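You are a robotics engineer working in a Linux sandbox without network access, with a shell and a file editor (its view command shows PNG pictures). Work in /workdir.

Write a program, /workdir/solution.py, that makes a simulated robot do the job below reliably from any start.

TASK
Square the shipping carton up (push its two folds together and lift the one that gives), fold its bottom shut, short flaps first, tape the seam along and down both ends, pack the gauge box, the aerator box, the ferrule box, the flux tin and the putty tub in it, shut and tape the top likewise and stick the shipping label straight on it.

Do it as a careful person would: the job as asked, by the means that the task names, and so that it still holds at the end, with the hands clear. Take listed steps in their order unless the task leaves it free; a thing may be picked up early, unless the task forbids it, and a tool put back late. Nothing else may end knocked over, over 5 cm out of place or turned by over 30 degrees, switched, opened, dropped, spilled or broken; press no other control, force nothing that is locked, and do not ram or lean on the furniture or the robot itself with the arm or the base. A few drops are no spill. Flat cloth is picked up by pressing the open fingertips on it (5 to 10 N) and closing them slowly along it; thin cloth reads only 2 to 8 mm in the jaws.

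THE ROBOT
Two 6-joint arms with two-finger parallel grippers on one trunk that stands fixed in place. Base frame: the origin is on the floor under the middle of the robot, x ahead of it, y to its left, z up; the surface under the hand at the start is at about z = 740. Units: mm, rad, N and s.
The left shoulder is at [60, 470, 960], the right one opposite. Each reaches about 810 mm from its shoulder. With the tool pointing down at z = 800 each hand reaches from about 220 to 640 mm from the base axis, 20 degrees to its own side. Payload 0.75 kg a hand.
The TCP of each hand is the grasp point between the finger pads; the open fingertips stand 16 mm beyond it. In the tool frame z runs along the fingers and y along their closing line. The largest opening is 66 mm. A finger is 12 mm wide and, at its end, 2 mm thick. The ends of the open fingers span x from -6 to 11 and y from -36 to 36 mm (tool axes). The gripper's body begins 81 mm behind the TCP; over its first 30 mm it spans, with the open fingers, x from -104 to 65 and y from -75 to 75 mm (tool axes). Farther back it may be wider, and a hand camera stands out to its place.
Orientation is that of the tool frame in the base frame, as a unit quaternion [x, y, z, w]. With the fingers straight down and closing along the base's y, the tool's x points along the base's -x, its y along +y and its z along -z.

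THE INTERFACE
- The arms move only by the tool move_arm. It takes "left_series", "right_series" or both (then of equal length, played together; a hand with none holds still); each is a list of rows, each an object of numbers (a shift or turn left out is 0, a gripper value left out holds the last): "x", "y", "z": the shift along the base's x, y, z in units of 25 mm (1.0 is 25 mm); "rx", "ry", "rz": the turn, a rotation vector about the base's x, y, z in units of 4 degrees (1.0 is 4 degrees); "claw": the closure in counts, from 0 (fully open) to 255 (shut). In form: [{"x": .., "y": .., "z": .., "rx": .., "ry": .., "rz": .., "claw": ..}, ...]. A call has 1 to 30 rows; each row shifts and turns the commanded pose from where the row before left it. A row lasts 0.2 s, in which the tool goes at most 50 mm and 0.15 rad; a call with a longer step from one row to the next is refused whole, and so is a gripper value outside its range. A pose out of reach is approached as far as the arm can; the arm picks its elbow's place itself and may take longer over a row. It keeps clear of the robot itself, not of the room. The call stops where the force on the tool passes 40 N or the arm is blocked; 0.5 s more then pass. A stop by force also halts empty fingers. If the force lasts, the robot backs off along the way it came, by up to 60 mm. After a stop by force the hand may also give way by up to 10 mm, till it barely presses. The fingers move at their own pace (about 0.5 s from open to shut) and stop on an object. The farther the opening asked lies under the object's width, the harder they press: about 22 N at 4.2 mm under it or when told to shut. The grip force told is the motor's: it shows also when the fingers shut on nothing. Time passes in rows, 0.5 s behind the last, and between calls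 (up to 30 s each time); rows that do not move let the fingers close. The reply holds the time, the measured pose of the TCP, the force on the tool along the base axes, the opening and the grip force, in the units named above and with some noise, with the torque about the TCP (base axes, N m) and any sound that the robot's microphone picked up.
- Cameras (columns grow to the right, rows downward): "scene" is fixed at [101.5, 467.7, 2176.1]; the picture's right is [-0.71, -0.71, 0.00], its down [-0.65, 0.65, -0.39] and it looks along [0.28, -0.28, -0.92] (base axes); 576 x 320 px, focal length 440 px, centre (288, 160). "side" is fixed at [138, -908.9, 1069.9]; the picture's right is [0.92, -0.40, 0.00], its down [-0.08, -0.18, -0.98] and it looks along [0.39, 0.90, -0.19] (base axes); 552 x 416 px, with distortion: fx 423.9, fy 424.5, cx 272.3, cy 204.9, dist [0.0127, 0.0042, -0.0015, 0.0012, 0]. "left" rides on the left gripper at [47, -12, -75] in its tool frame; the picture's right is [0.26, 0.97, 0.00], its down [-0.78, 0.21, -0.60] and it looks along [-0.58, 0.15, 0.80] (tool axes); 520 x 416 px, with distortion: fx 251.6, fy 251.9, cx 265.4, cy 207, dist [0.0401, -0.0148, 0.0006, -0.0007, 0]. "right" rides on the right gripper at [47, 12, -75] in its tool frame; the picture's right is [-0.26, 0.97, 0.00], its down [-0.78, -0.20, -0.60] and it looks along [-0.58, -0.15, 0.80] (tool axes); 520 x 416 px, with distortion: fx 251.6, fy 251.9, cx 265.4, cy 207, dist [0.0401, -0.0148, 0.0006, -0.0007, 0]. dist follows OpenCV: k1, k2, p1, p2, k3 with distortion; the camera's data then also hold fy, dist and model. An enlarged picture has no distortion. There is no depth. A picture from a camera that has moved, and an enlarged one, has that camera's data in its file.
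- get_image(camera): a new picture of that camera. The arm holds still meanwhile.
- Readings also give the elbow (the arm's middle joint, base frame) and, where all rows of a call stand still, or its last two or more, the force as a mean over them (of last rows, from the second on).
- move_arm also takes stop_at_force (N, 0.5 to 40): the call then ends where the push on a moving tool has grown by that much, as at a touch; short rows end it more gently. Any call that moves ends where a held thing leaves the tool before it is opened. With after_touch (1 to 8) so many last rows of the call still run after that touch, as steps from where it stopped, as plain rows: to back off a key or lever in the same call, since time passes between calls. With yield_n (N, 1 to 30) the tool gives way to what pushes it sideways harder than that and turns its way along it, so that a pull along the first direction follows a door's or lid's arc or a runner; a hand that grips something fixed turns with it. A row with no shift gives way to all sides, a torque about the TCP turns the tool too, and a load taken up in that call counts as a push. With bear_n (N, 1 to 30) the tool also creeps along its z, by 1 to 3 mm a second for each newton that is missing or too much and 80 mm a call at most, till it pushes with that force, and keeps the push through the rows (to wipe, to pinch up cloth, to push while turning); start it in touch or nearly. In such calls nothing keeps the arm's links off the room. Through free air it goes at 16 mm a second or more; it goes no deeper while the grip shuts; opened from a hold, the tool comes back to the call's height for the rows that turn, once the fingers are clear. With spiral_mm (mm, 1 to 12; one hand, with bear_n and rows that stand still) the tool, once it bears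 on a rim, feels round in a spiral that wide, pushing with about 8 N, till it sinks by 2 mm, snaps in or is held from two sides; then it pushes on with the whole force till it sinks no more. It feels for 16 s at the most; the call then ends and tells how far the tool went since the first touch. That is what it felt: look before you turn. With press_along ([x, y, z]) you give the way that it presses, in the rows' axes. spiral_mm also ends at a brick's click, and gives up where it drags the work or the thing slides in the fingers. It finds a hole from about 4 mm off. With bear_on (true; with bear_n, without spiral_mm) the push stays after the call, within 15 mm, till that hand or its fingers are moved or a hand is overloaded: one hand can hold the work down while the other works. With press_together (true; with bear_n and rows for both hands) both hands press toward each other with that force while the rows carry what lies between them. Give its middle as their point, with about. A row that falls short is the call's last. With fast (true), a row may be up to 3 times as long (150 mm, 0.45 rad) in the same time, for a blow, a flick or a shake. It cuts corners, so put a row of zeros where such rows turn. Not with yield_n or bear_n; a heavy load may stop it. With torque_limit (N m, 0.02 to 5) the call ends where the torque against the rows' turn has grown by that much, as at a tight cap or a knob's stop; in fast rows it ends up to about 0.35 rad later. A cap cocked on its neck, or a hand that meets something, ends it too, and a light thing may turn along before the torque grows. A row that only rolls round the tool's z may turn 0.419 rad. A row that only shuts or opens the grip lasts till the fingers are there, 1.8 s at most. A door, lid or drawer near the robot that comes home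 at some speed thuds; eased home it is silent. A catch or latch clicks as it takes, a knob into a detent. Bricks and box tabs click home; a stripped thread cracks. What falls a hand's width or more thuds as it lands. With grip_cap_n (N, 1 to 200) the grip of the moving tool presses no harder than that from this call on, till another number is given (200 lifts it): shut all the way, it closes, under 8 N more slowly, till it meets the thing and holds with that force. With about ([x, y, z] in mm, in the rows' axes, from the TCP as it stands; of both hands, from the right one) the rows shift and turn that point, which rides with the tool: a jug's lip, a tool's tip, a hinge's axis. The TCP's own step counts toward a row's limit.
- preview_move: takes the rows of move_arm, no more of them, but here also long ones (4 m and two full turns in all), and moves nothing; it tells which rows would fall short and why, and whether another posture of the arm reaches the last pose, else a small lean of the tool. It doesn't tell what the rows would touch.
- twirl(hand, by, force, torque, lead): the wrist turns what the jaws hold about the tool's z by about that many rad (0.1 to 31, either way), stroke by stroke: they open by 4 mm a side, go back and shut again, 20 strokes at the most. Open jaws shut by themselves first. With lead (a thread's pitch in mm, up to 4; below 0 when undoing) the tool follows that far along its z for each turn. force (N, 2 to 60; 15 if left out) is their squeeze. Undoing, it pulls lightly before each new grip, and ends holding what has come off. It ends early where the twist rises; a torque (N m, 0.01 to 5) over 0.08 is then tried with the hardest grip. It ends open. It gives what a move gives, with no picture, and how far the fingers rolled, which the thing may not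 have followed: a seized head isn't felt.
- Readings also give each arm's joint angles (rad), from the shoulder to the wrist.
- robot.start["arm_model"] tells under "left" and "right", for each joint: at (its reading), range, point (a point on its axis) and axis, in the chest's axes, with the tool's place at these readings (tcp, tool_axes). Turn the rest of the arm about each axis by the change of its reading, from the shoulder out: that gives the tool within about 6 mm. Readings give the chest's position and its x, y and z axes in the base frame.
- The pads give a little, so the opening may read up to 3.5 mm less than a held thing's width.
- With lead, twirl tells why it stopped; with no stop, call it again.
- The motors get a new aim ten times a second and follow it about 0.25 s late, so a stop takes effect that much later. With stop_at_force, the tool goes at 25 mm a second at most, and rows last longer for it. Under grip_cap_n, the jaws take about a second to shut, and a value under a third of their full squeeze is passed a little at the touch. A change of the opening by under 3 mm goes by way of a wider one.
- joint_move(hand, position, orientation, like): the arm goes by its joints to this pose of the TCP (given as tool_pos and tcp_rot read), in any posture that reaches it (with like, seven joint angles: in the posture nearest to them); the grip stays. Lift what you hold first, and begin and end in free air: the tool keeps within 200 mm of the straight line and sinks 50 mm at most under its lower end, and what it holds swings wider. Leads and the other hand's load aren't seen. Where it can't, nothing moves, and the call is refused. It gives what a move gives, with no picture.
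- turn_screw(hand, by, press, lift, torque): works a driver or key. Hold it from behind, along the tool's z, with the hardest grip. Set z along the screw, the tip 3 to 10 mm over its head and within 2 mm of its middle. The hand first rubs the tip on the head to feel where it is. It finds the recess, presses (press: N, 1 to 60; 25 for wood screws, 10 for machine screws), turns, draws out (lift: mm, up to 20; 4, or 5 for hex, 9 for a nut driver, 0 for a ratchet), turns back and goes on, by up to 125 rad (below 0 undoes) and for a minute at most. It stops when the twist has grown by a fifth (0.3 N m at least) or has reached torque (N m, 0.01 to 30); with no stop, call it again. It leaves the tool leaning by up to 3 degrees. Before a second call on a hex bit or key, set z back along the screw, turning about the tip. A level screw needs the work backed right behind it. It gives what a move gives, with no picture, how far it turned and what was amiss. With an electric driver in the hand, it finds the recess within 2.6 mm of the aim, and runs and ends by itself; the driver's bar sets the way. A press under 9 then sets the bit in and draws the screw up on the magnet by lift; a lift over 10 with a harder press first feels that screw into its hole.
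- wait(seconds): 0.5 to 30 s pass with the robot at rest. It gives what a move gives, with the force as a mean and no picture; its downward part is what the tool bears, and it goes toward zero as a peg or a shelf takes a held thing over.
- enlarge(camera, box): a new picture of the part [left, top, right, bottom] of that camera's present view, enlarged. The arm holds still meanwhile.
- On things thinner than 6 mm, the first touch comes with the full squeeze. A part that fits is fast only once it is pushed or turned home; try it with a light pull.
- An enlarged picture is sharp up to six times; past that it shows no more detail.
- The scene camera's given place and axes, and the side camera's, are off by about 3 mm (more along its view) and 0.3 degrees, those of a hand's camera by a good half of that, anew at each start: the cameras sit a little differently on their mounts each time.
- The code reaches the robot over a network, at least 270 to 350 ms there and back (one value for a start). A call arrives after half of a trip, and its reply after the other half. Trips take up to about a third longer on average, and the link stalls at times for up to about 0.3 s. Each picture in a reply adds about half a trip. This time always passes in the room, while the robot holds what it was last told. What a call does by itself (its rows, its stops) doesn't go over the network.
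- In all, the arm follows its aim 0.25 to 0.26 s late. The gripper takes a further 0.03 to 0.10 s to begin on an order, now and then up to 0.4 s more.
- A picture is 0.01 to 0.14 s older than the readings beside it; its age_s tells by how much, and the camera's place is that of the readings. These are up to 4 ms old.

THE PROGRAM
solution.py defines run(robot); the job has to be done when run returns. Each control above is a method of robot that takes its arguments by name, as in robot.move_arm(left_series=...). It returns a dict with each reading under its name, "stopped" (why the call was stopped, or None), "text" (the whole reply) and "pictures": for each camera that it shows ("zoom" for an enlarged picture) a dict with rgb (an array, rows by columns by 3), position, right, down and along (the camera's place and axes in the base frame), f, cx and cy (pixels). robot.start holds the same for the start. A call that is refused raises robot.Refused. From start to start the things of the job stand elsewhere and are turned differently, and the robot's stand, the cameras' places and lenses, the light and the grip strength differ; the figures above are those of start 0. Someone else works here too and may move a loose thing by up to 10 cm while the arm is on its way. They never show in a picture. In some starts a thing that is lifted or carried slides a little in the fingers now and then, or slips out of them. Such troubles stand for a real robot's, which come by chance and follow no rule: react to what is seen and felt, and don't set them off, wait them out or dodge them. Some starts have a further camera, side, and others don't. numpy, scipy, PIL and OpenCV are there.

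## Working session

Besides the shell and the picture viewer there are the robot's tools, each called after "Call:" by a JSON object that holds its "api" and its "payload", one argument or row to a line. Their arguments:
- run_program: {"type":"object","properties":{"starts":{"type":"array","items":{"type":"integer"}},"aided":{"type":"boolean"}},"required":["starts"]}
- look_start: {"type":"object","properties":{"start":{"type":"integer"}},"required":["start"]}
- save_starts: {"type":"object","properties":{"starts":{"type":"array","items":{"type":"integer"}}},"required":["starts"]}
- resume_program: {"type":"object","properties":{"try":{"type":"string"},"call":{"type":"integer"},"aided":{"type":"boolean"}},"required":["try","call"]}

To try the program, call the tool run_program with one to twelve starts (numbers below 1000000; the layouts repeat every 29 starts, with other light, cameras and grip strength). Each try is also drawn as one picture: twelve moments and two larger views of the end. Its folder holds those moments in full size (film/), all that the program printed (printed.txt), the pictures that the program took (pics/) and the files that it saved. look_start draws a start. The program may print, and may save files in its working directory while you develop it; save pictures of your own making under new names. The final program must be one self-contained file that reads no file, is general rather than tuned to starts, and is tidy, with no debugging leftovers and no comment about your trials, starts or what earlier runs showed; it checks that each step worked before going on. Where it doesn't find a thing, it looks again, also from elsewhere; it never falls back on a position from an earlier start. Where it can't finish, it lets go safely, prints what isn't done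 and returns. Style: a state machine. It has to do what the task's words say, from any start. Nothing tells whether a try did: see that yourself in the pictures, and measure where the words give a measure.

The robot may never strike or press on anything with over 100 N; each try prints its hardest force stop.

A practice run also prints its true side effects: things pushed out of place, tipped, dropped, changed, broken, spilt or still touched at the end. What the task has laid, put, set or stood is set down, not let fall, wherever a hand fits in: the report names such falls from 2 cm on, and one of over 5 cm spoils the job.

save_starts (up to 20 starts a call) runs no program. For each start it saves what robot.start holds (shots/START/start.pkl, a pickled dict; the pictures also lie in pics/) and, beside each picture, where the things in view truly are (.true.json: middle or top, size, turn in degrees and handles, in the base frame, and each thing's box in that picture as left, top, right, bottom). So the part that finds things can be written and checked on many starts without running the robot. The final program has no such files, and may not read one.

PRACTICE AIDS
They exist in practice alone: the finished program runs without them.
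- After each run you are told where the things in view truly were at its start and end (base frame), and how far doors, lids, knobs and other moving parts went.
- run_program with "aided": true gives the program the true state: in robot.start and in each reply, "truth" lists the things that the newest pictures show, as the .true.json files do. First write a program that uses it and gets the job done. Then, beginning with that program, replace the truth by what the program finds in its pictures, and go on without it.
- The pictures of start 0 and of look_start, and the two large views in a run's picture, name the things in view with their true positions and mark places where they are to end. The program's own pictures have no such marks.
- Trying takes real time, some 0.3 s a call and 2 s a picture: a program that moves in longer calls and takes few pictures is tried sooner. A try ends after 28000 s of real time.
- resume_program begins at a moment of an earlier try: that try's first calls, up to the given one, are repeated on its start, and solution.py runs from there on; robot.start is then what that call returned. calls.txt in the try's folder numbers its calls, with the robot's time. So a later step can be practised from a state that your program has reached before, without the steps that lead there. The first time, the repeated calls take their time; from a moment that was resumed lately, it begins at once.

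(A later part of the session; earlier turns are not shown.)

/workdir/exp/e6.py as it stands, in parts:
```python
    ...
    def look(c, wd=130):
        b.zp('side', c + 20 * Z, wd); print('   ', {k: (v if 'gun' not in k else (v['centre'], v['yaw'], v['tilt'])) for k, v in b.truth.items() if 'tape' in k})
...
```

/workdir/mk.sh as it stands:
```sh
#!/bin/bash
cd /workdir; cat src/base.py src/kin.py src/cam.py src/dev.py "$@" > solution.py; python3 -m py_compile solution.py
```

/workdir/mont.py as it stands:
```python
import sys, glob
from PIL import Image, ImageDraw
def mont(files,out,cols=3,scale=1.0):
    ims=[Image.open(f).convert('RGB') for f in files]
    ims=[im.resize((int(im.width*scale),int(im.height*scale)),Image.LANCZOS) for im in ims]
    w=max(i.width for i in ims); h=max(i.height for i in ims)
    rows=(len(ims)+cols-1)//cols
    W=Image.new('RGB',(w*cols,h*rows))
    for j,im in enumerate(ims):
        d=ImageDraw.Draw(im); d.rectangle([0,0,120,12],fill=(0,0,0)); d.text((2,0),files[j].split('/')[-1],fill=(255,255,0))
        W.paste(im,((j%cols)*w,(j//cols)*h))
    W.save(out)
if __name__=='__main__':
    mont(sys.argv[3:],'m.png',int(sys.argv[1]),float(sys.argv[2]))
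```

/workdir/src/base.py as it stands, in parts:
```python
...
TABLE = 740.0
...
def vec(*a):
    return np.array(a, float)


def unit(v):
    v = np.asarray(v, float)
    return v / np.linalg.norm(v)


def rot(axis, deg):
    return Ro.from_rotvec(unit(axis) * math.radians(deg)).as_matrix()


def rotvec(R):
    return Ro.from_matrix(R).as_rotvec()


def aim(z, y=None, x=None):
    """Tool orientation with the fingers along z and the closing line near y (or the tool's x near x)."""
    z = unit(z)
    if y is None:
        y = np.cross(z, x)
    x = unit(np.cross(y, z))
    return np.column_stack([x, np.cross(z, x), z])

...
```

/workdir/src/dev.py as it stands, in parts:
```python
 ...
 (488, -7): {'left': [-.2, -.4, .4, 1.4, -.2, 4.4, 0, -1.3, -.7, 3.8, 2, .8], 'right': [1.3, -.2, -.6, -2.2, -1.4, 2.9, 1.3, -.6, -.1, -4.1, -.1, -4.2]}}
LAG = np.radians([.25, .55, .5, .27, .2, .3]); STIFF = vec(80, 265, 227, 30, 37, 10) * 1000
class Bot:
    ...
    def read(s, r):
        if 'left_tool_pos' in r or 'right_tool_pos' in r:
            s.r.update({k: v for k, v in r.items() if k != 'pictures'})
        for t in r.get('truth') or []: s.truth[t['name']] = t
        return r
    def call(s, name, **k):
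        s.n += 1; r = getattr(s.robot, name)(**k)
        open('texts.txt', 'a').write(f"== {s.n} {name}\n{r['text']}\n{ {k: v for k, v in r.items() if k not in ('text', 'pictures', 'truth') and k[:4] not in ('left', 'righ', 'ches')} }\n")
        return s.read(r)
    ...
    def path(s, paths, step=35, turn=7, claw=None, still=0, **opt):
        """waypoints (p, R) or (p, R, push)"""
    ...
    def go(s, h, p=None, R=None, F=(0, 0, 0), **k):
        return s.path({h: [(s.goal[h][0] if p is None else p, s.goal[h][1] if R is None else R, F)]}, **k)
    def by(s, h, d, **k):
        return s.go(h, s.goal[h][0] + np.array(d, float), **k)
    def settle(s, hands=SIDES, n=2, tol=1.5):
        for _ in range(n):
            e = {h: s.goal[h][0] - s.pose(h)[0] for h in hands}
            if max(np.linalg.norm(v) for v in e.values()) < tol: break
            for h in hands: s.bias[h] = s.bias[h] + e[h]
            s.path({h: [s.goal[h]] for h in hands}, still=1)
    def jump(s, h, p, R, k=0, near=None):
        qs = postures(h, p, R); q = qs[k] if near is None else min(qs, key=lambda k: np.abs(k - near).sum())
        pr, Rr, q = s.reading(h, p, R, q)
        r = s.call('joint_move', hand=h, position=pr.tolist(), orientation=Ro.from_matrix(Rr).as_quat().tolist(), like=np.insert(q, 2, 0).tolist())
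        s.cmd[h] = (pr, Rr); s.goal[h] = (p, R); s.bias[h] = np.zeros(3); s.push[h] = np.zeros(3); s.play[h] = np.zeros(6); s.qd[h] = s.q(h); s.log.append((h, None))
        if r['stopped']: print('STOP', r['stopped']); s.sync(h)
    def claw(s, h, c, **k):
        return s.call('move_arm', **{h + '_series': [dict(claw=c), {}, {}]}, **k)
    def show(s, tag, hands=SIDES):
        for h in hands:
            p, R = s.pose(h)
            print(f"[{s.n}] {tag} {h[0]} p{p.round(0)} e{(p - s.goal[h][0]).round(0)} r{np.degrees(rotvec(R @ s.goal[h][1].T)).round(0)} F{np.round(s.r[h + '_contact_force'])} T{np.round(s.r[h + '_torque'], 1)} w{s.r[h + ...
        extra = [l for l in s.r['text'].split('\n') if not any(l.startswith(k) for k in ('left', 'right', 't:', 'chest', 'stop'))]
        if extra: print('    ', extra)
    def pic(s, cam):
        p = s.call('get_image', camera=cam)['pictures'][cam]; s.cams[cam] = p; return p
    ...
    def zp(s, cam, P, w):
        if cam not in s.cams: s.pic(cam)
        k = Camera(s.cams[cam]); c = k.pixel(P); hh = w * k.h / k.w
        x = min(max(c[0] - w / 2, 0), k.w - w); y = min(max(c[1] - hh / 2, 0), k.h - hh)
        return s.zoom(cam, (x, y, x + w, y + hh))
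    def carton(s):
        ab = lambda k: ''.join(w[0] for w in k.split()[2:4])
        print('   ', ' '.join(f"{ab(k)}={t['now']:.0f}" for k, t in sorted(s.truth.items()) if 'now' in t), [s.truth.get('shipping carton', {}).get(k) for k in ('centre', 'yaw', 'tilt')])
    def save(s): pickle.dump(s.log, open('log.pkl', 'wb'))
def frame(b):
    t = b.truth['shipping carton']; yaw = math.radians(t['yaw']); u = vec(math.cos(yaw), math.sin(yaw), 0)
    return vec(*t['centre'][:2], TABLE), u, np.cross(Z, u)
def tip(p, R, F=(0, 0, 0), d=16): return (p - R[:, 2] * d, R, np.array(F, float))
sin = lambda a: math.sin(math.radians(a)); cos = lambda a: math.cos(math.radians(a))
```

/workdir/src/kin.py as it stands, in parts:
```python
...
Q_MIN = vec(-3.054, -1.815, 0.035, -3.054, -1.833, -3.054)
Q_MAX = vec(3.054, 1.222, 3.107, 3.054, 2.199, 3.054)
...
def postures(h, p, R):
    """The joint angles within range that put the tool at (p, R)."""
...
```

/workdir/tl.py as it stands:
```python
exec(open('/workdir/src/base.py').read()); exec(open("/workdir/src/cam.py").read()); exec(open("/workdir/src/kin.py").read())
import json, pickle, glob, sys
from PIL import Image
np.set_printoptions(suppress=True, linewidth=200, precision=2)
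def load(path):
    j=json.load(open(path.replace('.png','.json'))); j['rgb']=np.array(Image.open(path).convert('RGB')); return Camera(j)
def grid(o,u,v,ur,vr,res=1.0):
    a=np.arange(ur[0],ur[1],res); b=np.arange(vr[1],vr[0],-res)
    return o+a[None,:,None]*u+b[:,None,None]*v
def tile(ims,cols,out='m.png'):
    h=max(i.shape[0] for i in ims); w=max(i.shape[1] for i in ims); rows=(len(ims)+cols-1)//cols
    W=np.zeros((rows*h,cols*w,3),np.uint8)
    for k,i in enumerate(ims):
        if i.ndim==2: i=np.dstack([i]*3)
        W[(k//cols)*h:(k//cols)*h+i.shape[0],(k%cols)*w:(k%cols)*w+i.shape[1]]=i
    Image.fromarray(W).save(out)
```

View /workdir/m.png

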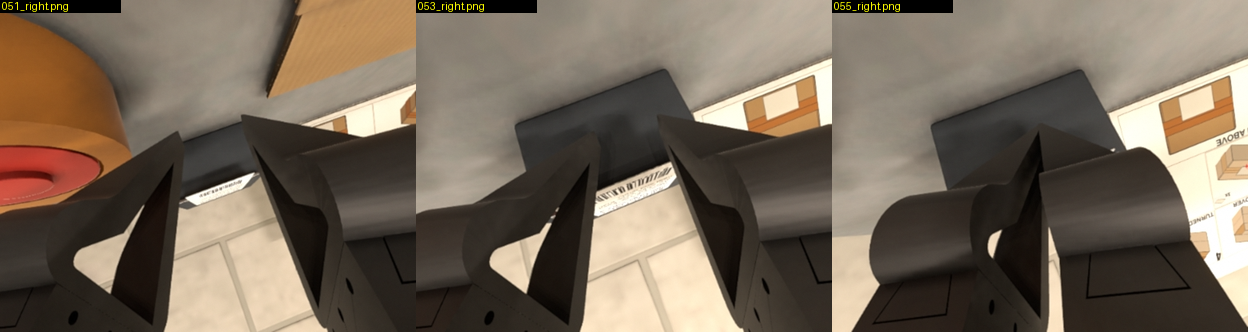

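```bash
cd /workdir; cat >> src/kin.py <<'E'


def between(a, b, t, point=np.zeros(3)):
    """The pose at t from pose a to pose b; the given point of the tool goes in a straight line."""
    R = Ro.from_rotvec(rotvec(b[1] @ a[1].T) * t).as_matrix() @ a[1]
    return (a[0] + a[1] @ point) * (1 - t) + (b[0] + b[1] @ point) * t - R @ point, R


def angle(A, B):
    return math.degrees(np.linalg.norm(rotvec(A @ B.T)))


def ease(h, poses, q):
    """How far (rad) the arm keeps from its limits and from a straight wrist along the poses, starting near q."""
    least = 1.0
    for a, b in zip(poses[:1] + poses, poses):
        n = 1 + int(max(np.linalg.norm(b[0] - a[0]) / 40, angle(a[1], b[1]) / 8))
        for i in range(1, n + 1):
            found = postures(h, *between(a, b, i / n))
            k = min(found, key=lambda k: np.abs(k - q).sum()) if found else None
            if k is None or np.abs(k - q).max() > 0.9:
                return -1.0
            q = k
            least = min(least, (q - Q_MIN).min(), (Q_MAX - q).min(), abs(q[4]) - 0.1, q[2] - 0.3)
    return least
E
python3 - <<'E'
s=open('src/dev.py').read()
s=s.replace("STIFF = vec(80, 265, 227, 30, 37, 10)","STIFF = vec(70, 220, 220, 35, 65, 12)")
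s=s.replace("""    def claw(s""","""    def enter(s, h, *options):
        \"\"\"options: lists of poses; goes to the first pose of the easiest one\"\"\"
        best = max(((min(ease(h, [w[:2] for w in o], q), .3) - .02 * np.abs(q - s.q(h)).sum(), i, q) for i, o in enumerate(options) for q in postures(h, *o[0][:2])), key=lambda k: k[0])
        _, i, q = best; p, R = options[i][0][:2]; print('enter', h, i, q, round(best[0], 2))
        now = s.goal[h]; end = np.abs(s.trace(h, now, (p, R)) - q).max() < .2
        if end and ease(h, [now, (p, R)], s.q(h)) > .1: s.go(h, p, R)
        else: s.jump(h, p, R, near=q)
        return i
    def trace(s, h, a, b):
        q = s.q(h)
        for t in np.linspace(0, 1, 20):
            f = postures(h, *between(a, b, t))
            if f: q = min(f, key=lambda k: np.abs(k - q).sum())
        return q
    def claw(s""")
s=s.replace("""        extra = [l for l""","""        extra = [l[:150] for l""").replace("('left', 'right', 't:', 'chest', 'stop')","('left_', 'right_', 't:', 'chest', 'stop')")
s+='''
def frame(b):
    t = b.truth['shipping carton']; yaw = math.radians(t['yaw']); u = vec(math.cos(yaw), math.sin(yaw), 0)
    return vec(*t['centre'][:2], TABLE), u, np.cross(Z, u)
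def tip(p, R, F=(0, 0, 0), d=16): return (p - R[:, 2] * d, R, np.array(F, float))
def pt(p, R, q, F=(0, 0, 0)): return (p - R @ np.array(q, float), R, np.array(F, float))
sin = lambda a: math.sin(math.radians(a)); cos = lambda a: math.cos(math.radians(a))
up = lambda w, d: (w[0] + d * Z, w[1])
'''
open('src/dev.py','w').write(s)
E
cat > exp/e7.py <<'E'
def square(b, var, overs):
    o, u, v = frame(b); look = lambda w=330: (b.zp('side', o + 45 * u + 70 * Z, w), b.carton()); S = 50
    theta = lambda: b.truth['shipping carton left wall']['now']
    if var == 1:
        RL = aim(-Z * sin(50) + u * cos(50), x=v); qL = (5, 0, 16); cl = 255
    else:
        RL = aim(-Z * sin(68) + u * cos(68), x=-u); qL = (0, 0, 16); cl = 0
    stop = lambda shift, F=(0, 0, 0), up=0: pt(o + (shift - 121) * u + (4 + up) * Z, RL, qL, F)
    def fold(th, r=170): return o + (120 + S) * u + 4 * Z + r * (u * cos(th) + Z * sin(th))
    RR = lambda el: aim(-Z * sin(el) - u * cos(el), x=u)
    push = lambda th, el, F=(0, 0, 0), out=0: pt(fold(th) + (out + 4 * sin(th)) * u, RR(el), (-4, 0, 10), F)
    def cradle(th, F=(0, 0, 0), back=0, psi=90):
        be = np.interp(th, [0, 60, 90, 150], [45, 45, 58, 75]); R = RR(be) @ rot(Z, sg * psi)
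        low = fold(th, 160) + 4 * (u * sin(th) - Z * cos(th)) - back * R[:, 2] + 12 * R[:, 1] @ v * sg * -1 * v * 0
        return pt(low, R, (5, -sg * 12, 16), F)
    sg = 1
    b.enter('left', [up(stop(-10), 150), stop(0), stop(S)]); b.enter('right', [up(push(2, 60, out=15), 150), push(2, 60), push(2, 82), push(70, 45), cradle(75), cradle(145)])
    b.path({'left': [stop(-10, up=20)], 'right': [up(push(2, 60, out=15), 20)]}, claw={'left': cl}); b.settle()
    b.path({'left': [stop(-10, -2 * Z)], 'right': [up(push(2, 60, out=15), 1)]}, step=8, still=1); b.show('down')
    b.go('left', *stop(S, -2 * Z + 3 * u), step=10); b.go('left', *stop(S, -18 * Z + 10 * u), step=10, still=1); b.show('shifted'); look()
    b.go('right', *push(2, 60, -4 * u), step=5, still=1); b.show('touch', ['right'])
    for f, th, el in ((12, 3, 60), (20, 4, 60), (20, 5, 66), (20, 6, 72), (20, 7, 78), (28, 8, 78), (28, 9, 70), (28, 10, 62)):
        b.go('right', *push(th, el, -f * u), step=5, turn=2, still=1); b.show(f'push{f} {el}', ['right']); look(200)
        if theta() > 4: break
    else: return
    diag = lambda th, f: -f * unit((240 + 170 * cos(th)) * u + 170 * sin(th) * Z)
    for ths in ((18, 28, 38), (50, 62)):
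        b.path({'right': [push(t, np.interp(t, [10, 38], [el, 45]), diag(t, np.interp(t, [18, 38], [10, 4]))) for t in ths]}, step=10, still=1); b.show(f'arc{ths[-1]}'); look()
    b.path({'right': [cradle(66, diag(66, 3), psi=0)]}, claw={'right': 160}, step=4, still=2)
    b.path({'right': [cradle(68, diag(66, 3), psi=a) for a in (30, 60, 90)]}, turn=5); b.show('cradle'); look()
    b.go('right', *cradle(76, -4 * u - 9 * Z), step=5)
    b.path({'left': [stop(S - 30, up=30), stop(-120, up=230)]}); b.show('alone'); look()
    last = 76
    for over in overs:
        b.path({'right': [cradle(t, -8 * (u * cos(t) + Z * sin(t)) - 2 * (u * sin(t) - Z * cos(t))) for t in np.linspace(last, over, 9)[1:]]}, step=12, still=1); b.show(f'over{over}', ['right']); look()
        last = over - 55
        b.path({'right': [cradle(t, -6 * (u * cos(t) + Z * sin(t))) for t in np.linspace(over, last, 7)[1:]]}, step=12, still=1); b.show('back', ['right'])
        b.go('right', *cradle(last, back=50), step=8); look()
    b.call('wait', seconds=20); look()
def label(b):
    h = 'right'; t = b.truth['shipping label']; c = np.array(t['centre']); a = vec(cos(t['yaw'] + 90), sin(t['yaw'] + 90), 0); s = np.cross(Z, a)
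    z = a * cos(22) - Z * sin(22); P = c - 51 * a; o, u, v = frame(b); a2 = rot(Z, 50) @ a; E = o + 200 * u
    opts = [[(P - 70 * a + 90 * Z, aim(z, x=k * s)), (P, aim(z, x=k * s)), (P - 100 * a + 60 * Z, aim(z, x=k * s)), (E + 100 * Z, rot(Z, 50) @ aim(z, x=k * s)), (E + 34 * Z, aim(a2 * cos(45) - Z * sin(45), x=k * np.cross(Z, a2)))] for k in (1, -1)]
    W = opts[b.enter(h, *opts)]; b.go(h, P - 50 * a + 2 * Z, claw={h: 130}); b.settle([h]); b.pic(h)
    b.go(h, P, step=8); b.settle([h]); b.pic(h); b.claw(h, 255); b.show('shut', [h]); b.pic(h)
    b.by(h, 15 * Z - 10 * a, step=4, still=2); b.show('up', [h]); b.pic(h); print(b.truth['shipping label'])
    b.by(h, 50 * Z - 100 * a, step=8, still=2); b.show('off', [h]); b.pic(h); print(b.truth['shipping label'])
    b.go(h, *W[3], step=20); b.pic(h); b.zp('side', o + 150 * u + 60 * Z, 150); print(b.truth['shipping label'])
    b.go(h, *W[4], step=5); b.show('laid', [h]); b.pic(h); b.zp('side', o + 150 * u + 30 * Z, 150); print(b.truth['shipping label'])
    RL = aim(-Z * sin(50) + u * cos(50), x=-u); L = E + 80 * a2
    b.go('left', *tip(L + 70 * Z, RL), claw={'left': 100}); b.go('left', *tip(L + 18 * Z, RL, -10 * Z), step=5); b.show('pin'); b.pic(h)
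    b.claw(h, 170); b.pic(h); b.by(h, -40 * a2, step=4, still=1); b.show('out'); b.pic(h); b.by('left', 60 * Z); b.pic(h); print(b.truth['shipping label'])
def run(robot):
    b = Bot(robot)
    try:
        if b.key == (465, 8): square(b, 1, (130,))
        elif b.key == (475, 35): label(b)
        else: square(b, 2, (150,))
    finally: b.save()
E
./mk.sh exp/e7.py; python3 - <<'E'
exec(open('/workdir/tl.py').read())
sin = lambda a: math.sin(math.radians(a)); cos = lambda a: math.cos(math.radians(a))
u=-Y
for sg in (1,-1):
    R=aim(-Z*sin(45)-u*cos(45),x=u)@rot(Z,sg*90); print(sg,R.round(2), R@vec(0,-sg*12,0), postures('right',vec(470,-240,900),R))
E
```

```text
1 [[-1.   -0.    0.  ]
 [-0.    0.71  0.71]
 [-0.    0.71 -0.71]] [ 0.   -8.49 -8.49] [array([ 0.21,  0.4 ,  1.77,  0.95,  1.02, -0.34]), array([ 0.21,  0.4 ,  1.77, -2.19, -1.02,  2.81])]
-1 [[ 1.   -0.    0.  ]
 [-0.   -0.71  0.71]
 [-0.   -0.71 -0.71]] [-0.   -8.49 -8.49] [array([0.21, 0.4 , 1.77, 0.95, 1.02, 2.81]), array([ 0.21,  0.4 ,  1.77, -2.19, -1.02, -0.34])]
```

Call:
{"api": "run_program", "payload": {
  "starts": [18,15,7],
  "aided": true
}}

```text
start 18: the program ran to its end; ended at 87 s after 37 calls; force stops 0; side effects: none; picture: runs/012_start18/film.png
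truly, at the start (base frame, mm): shipping carton middle [465.0, 8.0, 742.0], turned -96.0 degrees; gauge box middle [347.0, 232.0, 758.0], turned -14.0 degrees; shipping carton inside top [420.0, 13.0, 828.0], turned -96.0 degrees; aerator box middle [398.0, 384.0, 755.0], turned -115.0 degrees; ferrule box middle [450.0, 286.0, 754.0], turned 101.0 degrees; flux tin middle [625.0, 279.0, 752.0], turned -6.0 degrees; putty tub middle [608.0, 358.0, 759.0], turned -124.0 degrees; shipping label middle [695.0, -375.0, 815.0], turned -90.0 degrees; shipping carton back bottom flap middle [353.0, -151.0, 752.0], turned to 0.0 degrees (shut 90.0, open 0.0); shipping carton right bottom flap middle [353.0, -186.0, 745.0], turned to -0.0 degrees (shut 90.0, open 0.0); shipping carton front bottom flap middle [371.0, 18.0, 742.0], turned to 0.0 degrees (shut 90.0, open 0.0); shipping carton left bottom flap middle [379.0, 53.0, 749.0], turned to 0.0 degrees (shut 90.0, open 0.0); shipping carton back wall middle [446.0, -161.0, 752.0], turned to 178.0 degrees (shut 90.0, open 0.0); shipping carton right wall middle [442.0, -196.0, 745.0], turned to 2.0 degrees (shut 90.0, open 0.0); shipping carton left wall middle [468.0, 43.0, 749.0], turned to 2.0 degrees (shut 90.0, open 0.0); shipping carton back top flap middle [539.0, -171.0, 752.0], turned to 0.0 degrees (shut 90.0, open 0.0)
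truly, at the end (base frame, mm): shipping carton middle [472.0, 43.0, 742.0], turned -94.0 degrees; gauge box middle [347.0, 232.0, 758.0], turned -14.0 degrees; shipping carton inside top [428.0, 47.0, 828.0], turned -94.0 degrees; aerator box middle [398.0, 384.0, 755.0], turned -115.0 degrees; ferrule box middle [451.0, 282.0, 754.0], turned 101.0 degrees; flux tin middle [625.0, 279.0, 752.0], turned -6.0 degrees; putty tub middle [608.0, 358.0, 759.0], turned -124.0 degrees; shipping label middle [695.0, -375.0, 815.0], turned -90.0 degrees; shipping carton back wall middle [461.0, -111.0, 815.0], turned to 155.9 degrees (shut 90.0, open 0.0); shipping carton right wall middle [457.0, -155.0, 777.0], turned to 24.1 degrees (shut 90.0, open 0.0); shipping carton back bottom flap middle [367.0, -105.0, 815.0], turned to 0.1 degrees (shut 90.0, open 0.0); shipping carton right bottom flap middle [368.0, -148.0, 777.0], turned to 0.1 degrees (shut 90.0, open 0.0); shipping carton back top flap middle [554.0, -118.0, 815.0], turned to 0.2 degrees (shut 90.0, open 0.0); shipping carton right top flap middle [547.0, -161.0, 776.0], turned to -0.1 degrees (shut 90.0, open 0.0); shipping carton left wall middle [475.0, 86.0, 780.0], turned to 24.1 degrees (shut 90.0, open 0.0); shipping carton left top flap middle [565.0, 80.0, 780.0], turned to 0.1 degrees (shut 90.0, open 0.0)
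truly, parts that move: shipping carton back bottom flap turns from 90 (shut) to 0 (open) degrees: 0 at the start, 0 to 0.1 on the way, 0.1 at the end; shipping carton right bottom flap turns from 90 (shut) to 0 (open) degrees: -0 at the start, -0 to 0.1 on the way, 0.1 at the end; shipping carton front bottom flap turns from 90 (shut) to 0 (open) degrees: 0 at the start, 0 to 0.1 on the way, 0.1 at the end; shipping carton left bottom flap turns from 90 (shut) to 0 (open) degrees: 0 at the start, 0 to 0 on the way, 0 at the end; shipping carton back wall turns from 90 (shut) to 0 (open) degrees: 178 at the start, 95.6 to 178 on the way, 155.9 at the end; shipping carton right wall turns from 90 (shut) to 0 (open) degrees: 2 at the start, 2 to 84.4 on the way, 24.1 at the end; shipping carton left wall turns from 90 (shut) to 0 (open) degrees: 2 at the start, 2 to 84.4 on the way, 24.1 at the end; shipping carton back top flap turns from 90 (shut) to 0 (open) degrees: 0 at the start, 0 to 0.2 on the way, 0.2 at the end
 lt=0 lw=4 rb=-0 rt=-0 rw=4 [[457.0, -41.0, 742.0], -97.0, 0]
[19] push20 78 r p[ 428. -337.  772.] e[-1. -1. -2.] r[ 1.  2. -1.] F[ -3. -25.  -5.] T[-0.3 -0.2 -0. ] w66.1
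     ["right joints allow a turn about the tool's z of: [4.538, -1.571]"]
    bb=0 bt=0 bw=176 fb=0 ft=0 lb=0 lt=0 lw=4 rb=-0 rt=-0 rw=4 [[457.0, -41.0, 742.0], -97.0, 0]
[21] arc38 l p[469.  89. 752.] e[ 0. -1. -4.] r[ 1.  0. -1.] F[ 0. 13. 22.] T[ 0.  -0.1 -0.1] w0.1
[21] arc38 r p[ 435. -311.  856.] e[ 3. -4.  3.] r[0. 1. 0.] F[ 3. -9.  4.] T[-0.2 -0.1 -0. ] w65.7
     ["right joints allow a turn about the tool's z of: [5.061, -0.873]"]
    bb=0 bt=0 bw=143 fb=0 ft=0 lb=0 lt=0 lw=37 rb=-0 rt=-0 rw=37 [[457.0, -41.0, 742.0], -96.0, 0]
[23] arc62 l p[468.  89. 752.] e[-0. -1. -4.] r[ 1.  0. -1.] F[-6. 14. 22.] T[-0.1 -0.3  0.2] w0.1
[23] arc62 r p[ 443. -258.  904.] e[ 6. -4.  6.] r[ 1.  1. -0.] F[-2. -8.  4.] T[ 0.1 -0.2 -0.1] w65.9
     ["right joints allow a turn about the tool's z of: [4.887, -1.047]"]
    bb=0 bt=0 bw=118 fb=0 ft=0 lb=0 lt=0 lw=62 rb=-0 rt=-0 rw=62 [[458.0, -42.0, 742.0], -96.0, 0]
[26] cradle l p[468.  89. 752.] e[-0. -1. -4.] r[ 2.  0. -1.] F[-3. 15. 22.] T[-0.  -0.3  0.2] w0.1
[26] cradle r p[ 441. -222.  907.] e[-4.  4. -3.] r[1. 1. 1.] F[-5. -3.  2.] T[-0.  -0.   0.2] w24.4
     ["right joints allow a turn about the tool's z of: [3.142, -2.793]"]
    bb=0 bt=0 bw=103 fb=0 ft=0 lb=0 lt=0 lw=77 rb=-0 rt=-0 rw=77 [[451.0, -41.0, 743.0], -99.0, 1]
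[29] alone l p[491. 253. 984.] e[ 5. -5. -2.] r[1. 2. 0.] F[-1.  0. -4.] T[-0.1 -0.1  0.1] w0.1
[29] alone r p[ 438. -199.  901.] e[-10.   6. -17.] r[-1.  2.  1.] F[-5. -3.  0.] T[-0.  -0.1  0.1] w24.7
     ["left joints allow a turn about the tool's z of: [2.967, -3.142]", 'heard: thud']
    bb=0 bt=0 bw=156 fb=0 ft=0 lb=0 lt=0 lw=24 rb=0 rt=-0 rw=24 [[472.0, 43.0, 742.0], -94.0, 0]
[31] over130 r p[465. -73. 862.] e[  2. -16. -26.] r[-3.  2. -1.] F[-9. -8. -0.] T[ 0.1 -0.1  0. ] w24.7
     ["right joints allow a turn about the tool's z of: [2.269, -3.665]"]
    bb=0 bt=0 bw=156 fb=0 ft=1 lb=0 lt=0 lw=24 rb=0 rt=-0 rw=24 [[472.0, 43.0, 742.0], -94.0, 0]
[33] back r p[ 441. -203.  904.] e[ -7.   4. -14.] r[-0.  1.  0.] F[ 7.  4. -2.] T[-0.1 -0.  -0.1] w24.7
     ["right joints allow a turn about the tool's z of: [2.967, -2.967]"]
    bb=0 bt=0 bw=156 fb=0 ft=1 lb=0 lt=0 lw=24 rb=0 rt=-0 rw=24 [[472.0, 43.0, 742.0], -94.0, 0]
    bb=0 bt=0 bw=156 fb=0 ft=1 lb=0 lt=0 lw=24 rb=0 rt=-0 rw=24 [[472.0, 43.0, 742.0], -94.0, 0]

start 15: the program ran to its end; ended at 41 s after 26 calls; force stops 0; side effects: sold carton left is still touched; picture: runs/012_start15/film.png
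truly, at the start (base frame, mm): shipping carton middle [488.0, -7.0, 742.0], turned -87.0 degrees; gauge box middle [335.0, 358.0, 758.0], turned 168.0 degrees; shipping carton inside top [443.0, -10.0, 828.0], turned -87.0 degrees; aerator box middle [601.0, 275.0, 755.0], turned -17.0 degrees; ferrule box middle [498.0, 234.0, 754.0], turned 122.0 degrees; flux tin middle [503.0, 367.0, 752.0], turned -37.0 degrees; putty tub middle [379.0, 246.0, 759.0], turned 8.0 degrees; shipping label middle [698.0, -391.0, 815.0], turned -83.0 degrees; shipping carton front bottom flap middle [394.0, -12.0, 742.0], turned to 0.0 degrees (shut 90.0, open 0.0); shipping carton left bottom flap middle [396.0, 23.0, 749.0], turned to 0.0 degrees (shut 90.0, open 0.0); shipping carton back bottom flap middle [402.0, -182.0, 752.0], turned to 0.0 degrees (shut 90.0, open 0.0); shipping carton left wall middle [486.0, 28.0, 749.0], turned to 2.0 degrees (shut 90.0, open 0.0); shipping carton right bottom flap middle [408.0, -217.0, 745.0], turned to -0.0 degrees (shut 90.0, open 0.0); shipping carton back wall middle [496.0, -177.0, 752.0], turned to 178.0 degrees (shut 90.0, open 0.0); shipping carton right wall middle [498.0, -212.0, 745.0], turned to 2.0 degrees (shut 90.0, open 0.0); shipping carton left top flap middle [576.0, 32.0, 749.0], turned to 0.0 degrees (shut 90.0, open 0.0)
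truly, at the end (base frame, mm): shipping carton middle [491.0, -42.0, 742.0], turned -91.0 degrees; gauge box middle [335.0, 358.0, 758.0], turned 168.0 degrees; shipping carton inside top [446.0, -41.0, 828.0], turned -91.0 degrees; aerator box middle [601.0, 275.0, 755.0], turned -17.0 degrees; ferrule box middle [498.0, 234.0, 754.0], turned 122.0 degrees; flux tin middle [503.0, 367.0, 752.0], turned -37.0 degrees; putty tub middle [379.0, 246.0, 759.0], turned 8.0 degrees; shipping label middle [698.0, -391.0, 815.0], turned -83.0 degrees; shipping carton right wall middle [487.0, -247.0, 745.0], turned to 2.0 degrees (shut 90.0, open 0.0); shipping carton back wall middle [488.0, -212.0, 752.0], turned to 178.0 degrees (shut 90.0, open 0.0); shipping carton right bottom flap middle [398.0, -246.0, 745.0], turned to -0.0 degrees (shut 90.0, open 0.0); shipping carton left wall middle [491.0, -7.0, 749.0], turned to 2.0 degrees (shut 90.0, open 0.0); shipping carton back bottom flap middle [394.0, -210.0, 752.0], turned to 0.1 degrees (shut 90.0, open 0.0); shipping carton right top flap middle [577.0, -248.0, 745.0], turned to 0.1 degrees (shut 90.0, open 0.0); shipping carton left top flap middle [581.0, -8.0, 749.0], turned to 0.0 degrees (shut 90.0, open 0.0); shipping carton back top flap middle [582.0, -213.0, 752.0], turned to 0.1 degrees (shut 90.0, open 0.0)
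truly, parts that move: shipping carton front bottom flap turns from 90 (shut) to 0 (open) degrees: 0 at the start, 0 to 0 on the way, 0 at the end; shipping carton left bottom flap turns from 90 (shut) to 0 (open) degrees: 0 at the start, -0.3 to 0 on the way, -0.3 at the end; shipping carton back bottom flap turns from 90 (shut) to 0 (open) degrees: 0 at the start, 0 to 0.1 on the way, 0.1 at the end; shipping carton left wall turns from 90 (shut) to 0 (open) degrees: 2 at the start, 2 to 2.1 on the way, 2 at the end; shipping carton right bottom flap turns from 90 (shut) to 0 (open) degrees: -0 at the start, -0 to -0 on the way, -0 at the end; shipping carton back wall turns from 90 (shut) to 0 (open) degrees: 178 at the start, 177.9 to 178 on the way, 178 at the end; shipping carton right wall turns from 90 (shut) to 0 (open) degrees: 2 at the start, 2 to 2.1 on the way, 2 at the end; shipping carton left top flap turns from 90 (shut) to 0 (open) degrees: 0 at the start, 0 to 0 on the way, 0 at the end
761.] e[  3. -13.   4.] r[ 0.  2. -1.] F[  0. -13.  14.] T[-1.5 -0.1  0.2] w66.0
     ["right joints allow a turn about the tool's z of: [5.061, -0.873]"]
[11] push12 60 r p[ 507. -364.  760.] e[ 1. -9.  1.] r[ 1.  2. -0.] F[  3. -20.   2.] T[-0.7 -0.1  0.7] w66.0
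     ["right joints allow a turn about the tool's z of: [5.061, -0.873]"]
    bb=0 bw=178 fb=0 ft=0 lb=0 lt=0 lw=2 rb=-0 rt=-0 rw=2 [[478.0, -66.0, 742.0], -89.0, 0]
STOP stopped in row 4 (right hand): the arm was blocked (hand on something 
[13] push20 60 r p[ 506. -360.  761.] e[0. 0. 0.] r[0. 0. 0.] F[-1. -0.  4.] T[-0.5  0.   0. ] w66.0
     ["right joints allow a turn about the tool's z of: [5.061, -0.873]"]
    bb=0 bw=178 fb=0 ft=0 lb=0 lt=0 lw=2 rb=-0 rt=-0 rw=2 [[479.0, -63.0, 742.0], -89.0, 0]
[15] push20 66 r p[ 502. -344.  764.] e[-4. 10. -2.] r[ 2.  2. -2.] F[  6. -18.  -5.] T[-0.1  0.1 -0.5] w66.0
     ["right joints allow a turn about the tool's z of: [4.887, -1.047]"]
    bb=0 bw=178 fb=0 ft=0 lb=-0 lt=0 lw=2 rb=-0 rt=0 rw=2 [[487.0, -47.0, 743.0], -91.0, 0]
[17] push20 72 r p[ 503. -342.  767.] e[-4. 11. -3.] r[ 2.  1. -2.] F[  2. -19.  -5.] T[-0.   0.2 -0.5] w66.0
     ["right joints allow a turn about the tool's z of: [4.887, -1.222]"]
    bb=0 bw=178 fb=0 ft=0 lb=-0 lt=0 lw=2 rb=-0 rt=0 rw=2 [[487.0, -46.0, 743.0], -91.0, 1]
[19] push20 78 r p[ 506. -339.  773.] e[ 0. 13. -0.] r[ 2.  0. -1.] F[  4. -18.  -4.] T[-0.1  0.2 -0.4] w66.0
     ["right joints allow a turn about the tool's z of: [4.712, -1.396]"]
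    bb=0 bw=178 fb=0 ft=0 lb=-0 lt=0 lw=2 rb=-0 rt=0 rw=2 [[489.0, -44.0, 745.0], -91.0, 2]
STOP stopped in row 4 (right hand): the arm was blocked (hand on something 
[21] push28 78 r p[ 508. -336.  777.] e[0. 0. 0.] r[0. 0. 0.] F[4. 2. 0.] T[ 0.1  0.1 -0.1] w66.0
     ["right joints allow a turn about the tool's z of: [4.712, -1.396]"]
    bb=0 bt=0 bw=178 fb=0 ft=0 lb=-0 lt=0 lw=2 rb=-0 rt=0 rw=2 [[491.0, -42.0, 742.0], -91.0, 0]
[23] push28 70 r p[ 475. -263.  784.] e[-31.  90.   6.] r[5. 2. 6.] F[ 7.  1. -3.] T[-0.1 -0.1 -0.1] w66.0
     ["right joints allow a turn about the tool's z of: [4.887, -1.047]"]
    bb=0 bt=0 bw=178 fb=0 ft=0 lb=-0 lt=0 lw=2 rb=-0 rt=0 rw=2 [[491.0, -42.0, 742.0], -91.0, 0]
[25] push28 62 r p[ 472. -260.  788.] e[-34.  93.   8.] r[5. 3. 7.] F[1. 0. 3.] T[-0.1 -0.  -0.1] w66.0
     ["right joints allow a turn about the tool's z of: [5.061, -1.047]"]
    bb=0 bt=0 bw=178 fb=0 ft=0 lb=-0 lt=0 lw=2 rb=-0 rt=0 rw=2 [[491.0, -42.0, 742.0], -91.0, 0]

start 7: the program ran to its end; ended at 44 s after 28 calls; force stops 0; side effects: sold label is still touched; picture: runs/012_start7/film.png
truly, at the start (base frame, mm): shipping carton middle [475.0, 35.0, 742.0], turned -90.0 degrees; gauge box middle [387.0, 424.0, 758.0], turned 47.0 degrees; shipping carton inside top [430.0, 35.0, 828.0], turned -90.0 degrees; aerator box middle [664.0, 185.0, 755.0], turned -111.0 degrees; ferrule box middle [496.0, 188.0, 754.0], turned 176.0 degrees; flux tin middle [501.0, 453.0, 752.0], turned 144.0 degrees; putty tub middle [329.0, 314.0, 759.0], turned 79.0 degrees; shipping label middle [695.0, -325.0, 815.0], turned -90.0 degrees; shipping carton back bottom flap middle [381.0, -135.0, 752.0], turned to 0.0 degrees (shut 90.0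, open 0.0); shipping carton front bottom flap middle [381.0, 35.0, 742.0], turned to 0.0 degrees (shut 90.0, open 0.0); shipping carton left bottom flap middle [385.0, 70.0, 749.0], turned to 0.0 degrees (shut 90.0, open 0.0); shipping carton back wall middle [475.0, -135.0, 752.0], turned to 178.0 degrees (shut 90.0, open 0.0); shipping carton left wall middle [475.0, 70.0, 749.0], turned to 2.0 degrees (shut 90.0, open 0.0); shipping carton back top flap middle [569.0, -135.0, 752.0], turned to 0.0 degrees (shut 90.0, open 0.0); shipping carton front top flap middle [569.0, 35.0, 742.0], turned to 0.0 degrees (shut 90.0, open 0.0); shipping carton left top flap middle [565.0, 70.0, 749.0], turned to 0.0 degrees (shut 90.0, open 0.0)
truly, at the end (base frame, mm): shipping carton middle [477.0, 3.0, 742.0], turned -98.0 degrees; gauge box middle [387.0, 424.0, 758.0], turned 47.0 degrees; shipping carton inside top [433.0, 9.0, 828.0], turned -98.0 degrees; aerator box middle [664.0, 185.0, 755.0], turned -111.0 degrees; ferrule box middle [496.0, 188.0, 754.0], turned 176.0 degrees; flux tin middle [501.0, 453.0, 752.0], turned 144.0 degrees; putty tub middle [329.0, 314.0, 759.0], turned 79.0 degrees; shipping label middle [478.0, -168.0, 763.0], turned -48.0 degrees; shipping carton back wall middle [454.0, -166.0, 752.0], turned to 178.0 degrees (shut 90.0, open 0.0); shipping carton back bottom flap middle [361.0, -153.0, 752.0], turned to 0.0 degrees (shut 90.0, open 0.0); shipping carton back top flap middle [547.0, -178.0, 752.0], turned to -0.0 degrees (shut 90.0, open 0.0); shipping carton front top flap middle [570.0, -10.0, 742.0], turned to 0.1 degrees (shut 90.0, open 0.0); shipping carton left wall middle [482.0, 38.0, 749.0], turned to 2.0 degrees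 (shut 90.0, open 0.0); shipping carton left top flap middle [571.0, 25.0, 749.0], turned to -0.0 degrees (shut 90.0, open 0.0); shipping carton front bottom flap middle [384.0, 15.0, 742.0], turned to 0.0 degrees (shut 90.0, open 0.0); shipping carton left bottom flap middle [393.0, 50.0, 749.0], turned to -0.0 degrees (shut 90.0, open 0.0)
truly, parts that move: shipping carton back bottom flap turns from 90 (shut) to 0 (open) degrees: 0 at the start, 0 to 0 on the way, 0 at the end; shipping carton front bottom flap turns from 90 (shut) to 0 (open) degrees: 0 at the start, 0 to 0 on the way, 0 at the end; shipping carton left bottom flap turns from 90 (shut) to 0 (open) degrees: 0 at the start, 0 to 0 on the way, -0 at the end; shipping carton back wall turns from 90 (shut) to 0 (open) degrees: 178 at the start, 178 to 178 on the way, 178 at the end; shipping carton left wall turns from 90 (shut) to 0 (open) degrees: 2 at the start, 2 to 2 on the way, 2 at the end; shipping carton back top flap turns from 90 (shut) to 0 (open) degrees: 0 at the start, 0 to 0 on the way, -0 at the end; shipping carton front top flap turns from 90 (shut) to 0 (open) degrees: 0 at the start, 0 to 0.1 on the way, 0.1 at the end; shipping carton left top flap turns from 90 (shut) to 0 (open) degrees: 0 at the start, 0 to 0 on the way, -0 at the end
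enter right 0 [ 0.42  0.4   2.07  0.72 -0.6   1.11] 0.11
[8] shut r p[ 651. -325.  828.] e[ 7. -0. 13.] r[ 0. -0. -1.] F[-12.  -2.  11.] T[ 0.  -0.3 -0.2] w0.0
     ["right joints allow a turn about the tool's z of: [1.92, -4.189]"]
[10] up r p[ 637. -329.  830.] e[ 3. -4. -0.] r[-0.  1. -0.] F[ 9.  2. -6.] T[ 0.  -0.1 -0.1] w0.0
     ["right joints allow a turn about the tool's z of: [1.92, -4.189]"]
{'name': 'shipping label', 'centre': [684.0, -328.0, 823.0], 'size': [76.0, 114.0, 0.0], 'yaw': -90.0, 'tilt': 1, 'foot_top_z': [815.0, 831.0]}
[12] off r p[ 534. -326.  881.] e[ 0. -1.  1.] r[-1.  2. -0.] F[ 6.  2. -5.] T[0.1 0.1 0. ] w0.0
     ["right joints allow a turn about the tool's z of: [1.92, -4.189]"]
{'name': 'shipping label', 'centre': [574.0, -325.0, 850.0], 'size': [76.0, 114.0, 0.0], 'yaw': -90.0, 'tilt': 38, 'foot_top_z': [818.0, 883.0]}
{'name': 'shipping label', 'centre': [500.0, -134.0, 815.0], 'size': [76.0, 114.0, 0.0], 'yaw': -39.0, 'tilt': 37, 'foot_top_z': [783.0, 847.0]}
[17] laid r p[ 477. -169.  777.] e[ 2. -4.  3.] r[-1.  1.  0.] F[-6. -5.  5.] T[ 0.  -0.1  0. ] w0.0
     ["right joints allow a turn about the tool's z of: [0.698, -5.411]"]
{'name': 'shipping label', 'centre': [503.0, -131.0, 767.0], 'size': [76.0, 114.0, 0.0], 'yaw': -39.0, 'tilt': 0, 'foot_top_z': [753.0, 781.0]}
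UNREACH left [513.15 -66.57 836.54] [ 0.75  1.    0.76  0.48  0.95 -0.76]
UNREACH left [526.42 -93.43 818.54] [ 0.75  1.    0.76  0.48  0.95 -0.76]
[21] pin l p[502. -52. 786.] e[-25.  42.  16.] r[5. 5. 7.] F[-9.  9.  3.] T[-0.1  0.1  0.2] w40.0
[21] pin r p[ 477. -168.  777.] e[ 2. -3.  3.] r[-1.  1.  0.] F[-5. -4.  2.] T[-0.  -0.1  0. ] w0.0
     ['left hand out of reach, approached as far as the arm can: row 8 (row 8: joint 2 at its end (1 is at the shoulder); short by 7.0 mm and 0.017 rad)', "left joints allow a turn about the tool's z of: [2.094, -3.84]"]
[25] out l p[501. -52. 785.] e[-25.  41.  15.] r[5. 5. 6.] F[-4.  4.  1.] T[0.  0.1 0.1] w40.0
[25] out r p[ 449. -198.  775.] e[-0. -2.  1.] r[-1.  1. -0.] F[ 6.  4. -5.] T[-0.1  0.  -0.1] w21.8
     ["right joints allow a turn about the tool's z of: [0.873, -5.061]"]
UNREACH left [526.42 -93.43 790.26] [ 0.75  1.    0.76  0.48  0.95 -0.76]
{'name': 'shipping label', 'centre': [478.0, -168.0, 763.0], 'size': [76.0, 114.0, 0.0], 'yaw': -48.0, 'tilt': 0, 'foot_top_z': [753.0, 773.0]}
```

```bash
cd /workdir; grep -v "joints allow" runs/012_start18/printed.txt | head -22 | cut -c1-170; grep -m2 -A22 "== 13" runs/012_start15/texts.txt | cut -c1-330 | grep -v "^left_\|^right_\|^chest"; grep -A22 "== 21" runs/012_start7/texts.txt | cut -c1-420 | grep -v "^left_\|^right_\|^chest"; python3 mont.py 3 0.7 $(ls runs/012_start18/pics/*zoom.png | sed -n 4,9p); cp m.png m1.png;  python3 mont.py 4 0.62 $(ls runs/012_start7/pics/*.png | grep -v 000_ | head -16)
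```

```text
enter left 0 [ 0.42  0.52  1.51 -2.35 -1.03 -0.08] 0.17
enter right 0 [ 0.05  0.16  2.    0.63  0.99 -1.77] 0.18
[6] down l p[476. 150. 757.] e[1. 1. 1.] r[ 1.  1. -0.] F[-7.  4. 10.] T[1.  0.  0.1] w0.1
[6] down r p[ 425. -354.  761.] e[-2. -0.  3.] r[1. 2. 0.] F[-9. -4. 14.] T[-0.2 -0.3 -0.2] w64.4
[8] shifted l p[465.  84. 754.] e[-3. -6. -2.] r[ 1.  0. -1.] F[-0.  9. 23.] T[-0.  -0.1  0. ] w0.1
[8] shifted r p[ 425. -354.  761.] e[-2. -1.  3.] r[1. 2. 0.] F[-8. -3. 14.] T[-0.2 -0.3 -0.2] w64.6
    bb=0 bt=0 bw=178 fb=0 ft=0 lb=0 lt=0 lw=2 rb=-0 rt=-0 rw=2 [[457.0, -46.0, 742.0], -95.0, 0]
[10] touch r p[ 431. -349.  761.] e[  2. -10.   4.] r[ 1.  2. -1.] F[-12. -15.  14.] T[-0.1 -0.2 -0. ] w64.6
[11] push12 60 r p[ 431. -348.  761.] e[ 2. -9.  1.] r[ 0.  2. -1.] F[ -3. -21.  -0.] T[0.  0.2 0.5] w66.1
    bb=0 bt=0 bw=178 fb=0 ft=0 lb=0 lt=0 lw=2 rb=-0 rt=-0 rw=2 [[456.0, -46.0, 742.0], -96.0, 0]
[13] push20 60 r p[ 430. -345.  762.] e[ 1. -6. -1.] r[ 1.  2. -0.] F[  0. -27.  -4.] T[-0.6 -0.2  0.2] w66.1
    bb=0 bt=0 bw=178 fb=0 ft=0 lb=0 lt=0 lw=2 rb=-0 rt=-0 rw=2 [[456.0, -44.0, 742.0], -96.0, 0]
[15] push20 66 r p[ 428. -341.  765.] e[-0. -4. -1.] r[ 1.  2. -1.] F[ -3. -27.  -5.] T[-0.2  0.1 -0. ] w66.1
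    bb=0 bt=0 bw=177 fb=0 ft=0 lb=0 lt=0 lw=3 rb=-0 rt=-0 rw=3 [[456.0, -42.0, 742.0], -97.0, 0]
[17] push20 72 r p[ 429. -339.  768.] e[ 0. -3. -2.] r[ 1.  2. -1.] F[ -4. -26.  -6.] T[-0.2 -0.1  0. ] w66.1
    bb=0 bt=0 bw=176 fb=0 ft=0 lb=0 lt=0 lw=4 rb=-0 rt=-0 rw=4 [[457.0, -41.0, 742.0], -97.0, 0]
[19] push20 78 r p[ 428. -337.  772.] e[-1. -1. -2.] r[ 1.  2. -1.] F[ -3. -25.  -5.] T[-0.3 -0.2 -0. ] w66.1
    bb=0 bt=0 bw=176 fb=0 ft=0 lb=0 lt=0 lw=4 rb=-0 rt=-0 rw=4 [[457.0, -41.0, 742.0], -97.0, 0]
[21] arc38 l p[469.  89. 752.] e[ 0. -1. -4.] r[ 1.  0. -1.] F[ 0. 13. 22.] T[ 0.  -0.1 -0.1] w0.1
[21] arc38 r p[ 435. -311.  856.] e[ 3. -4.  3.] r[0. 1. 0.] F[ 3. -9.  4.] T[-0.2 -0.1 -0. ] w65.7
    bb=0 bt=0 bw=143 fb=0 ft=0 lb=0 lt=0 lw=37 rb=-0 rt=-0 rw=37 [[457.0, -41.0, 742.0], -96.0, 0]
[23] arc62 l p[468.  89. 752.] e[-0. -1. -4.] r[ 1.  0. -1.] F[-6. 14. 22.] T[-0.1 -0.3  0.2] w0.1
== 13 move_arm
t: 24.0
right joints allow a turn about the tool's z of: [5.061, -0.873]
stops so far: 1
stopped in row 4 (right hand): the arm was blocked (hand on something outside); the commanded pose is now the measured one
== 21 move_arm
t: 35.6
left hand out of reach, approached as far as the arm can: row 8 (row 8: joint 2 at its end (1 is at the shoulder); short by 7.0 mm and 0.017 rad)
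left joints allow a turn about the tool's z of: [2.094, -3.84]
{'stopped': None, 't': 35.6}
```

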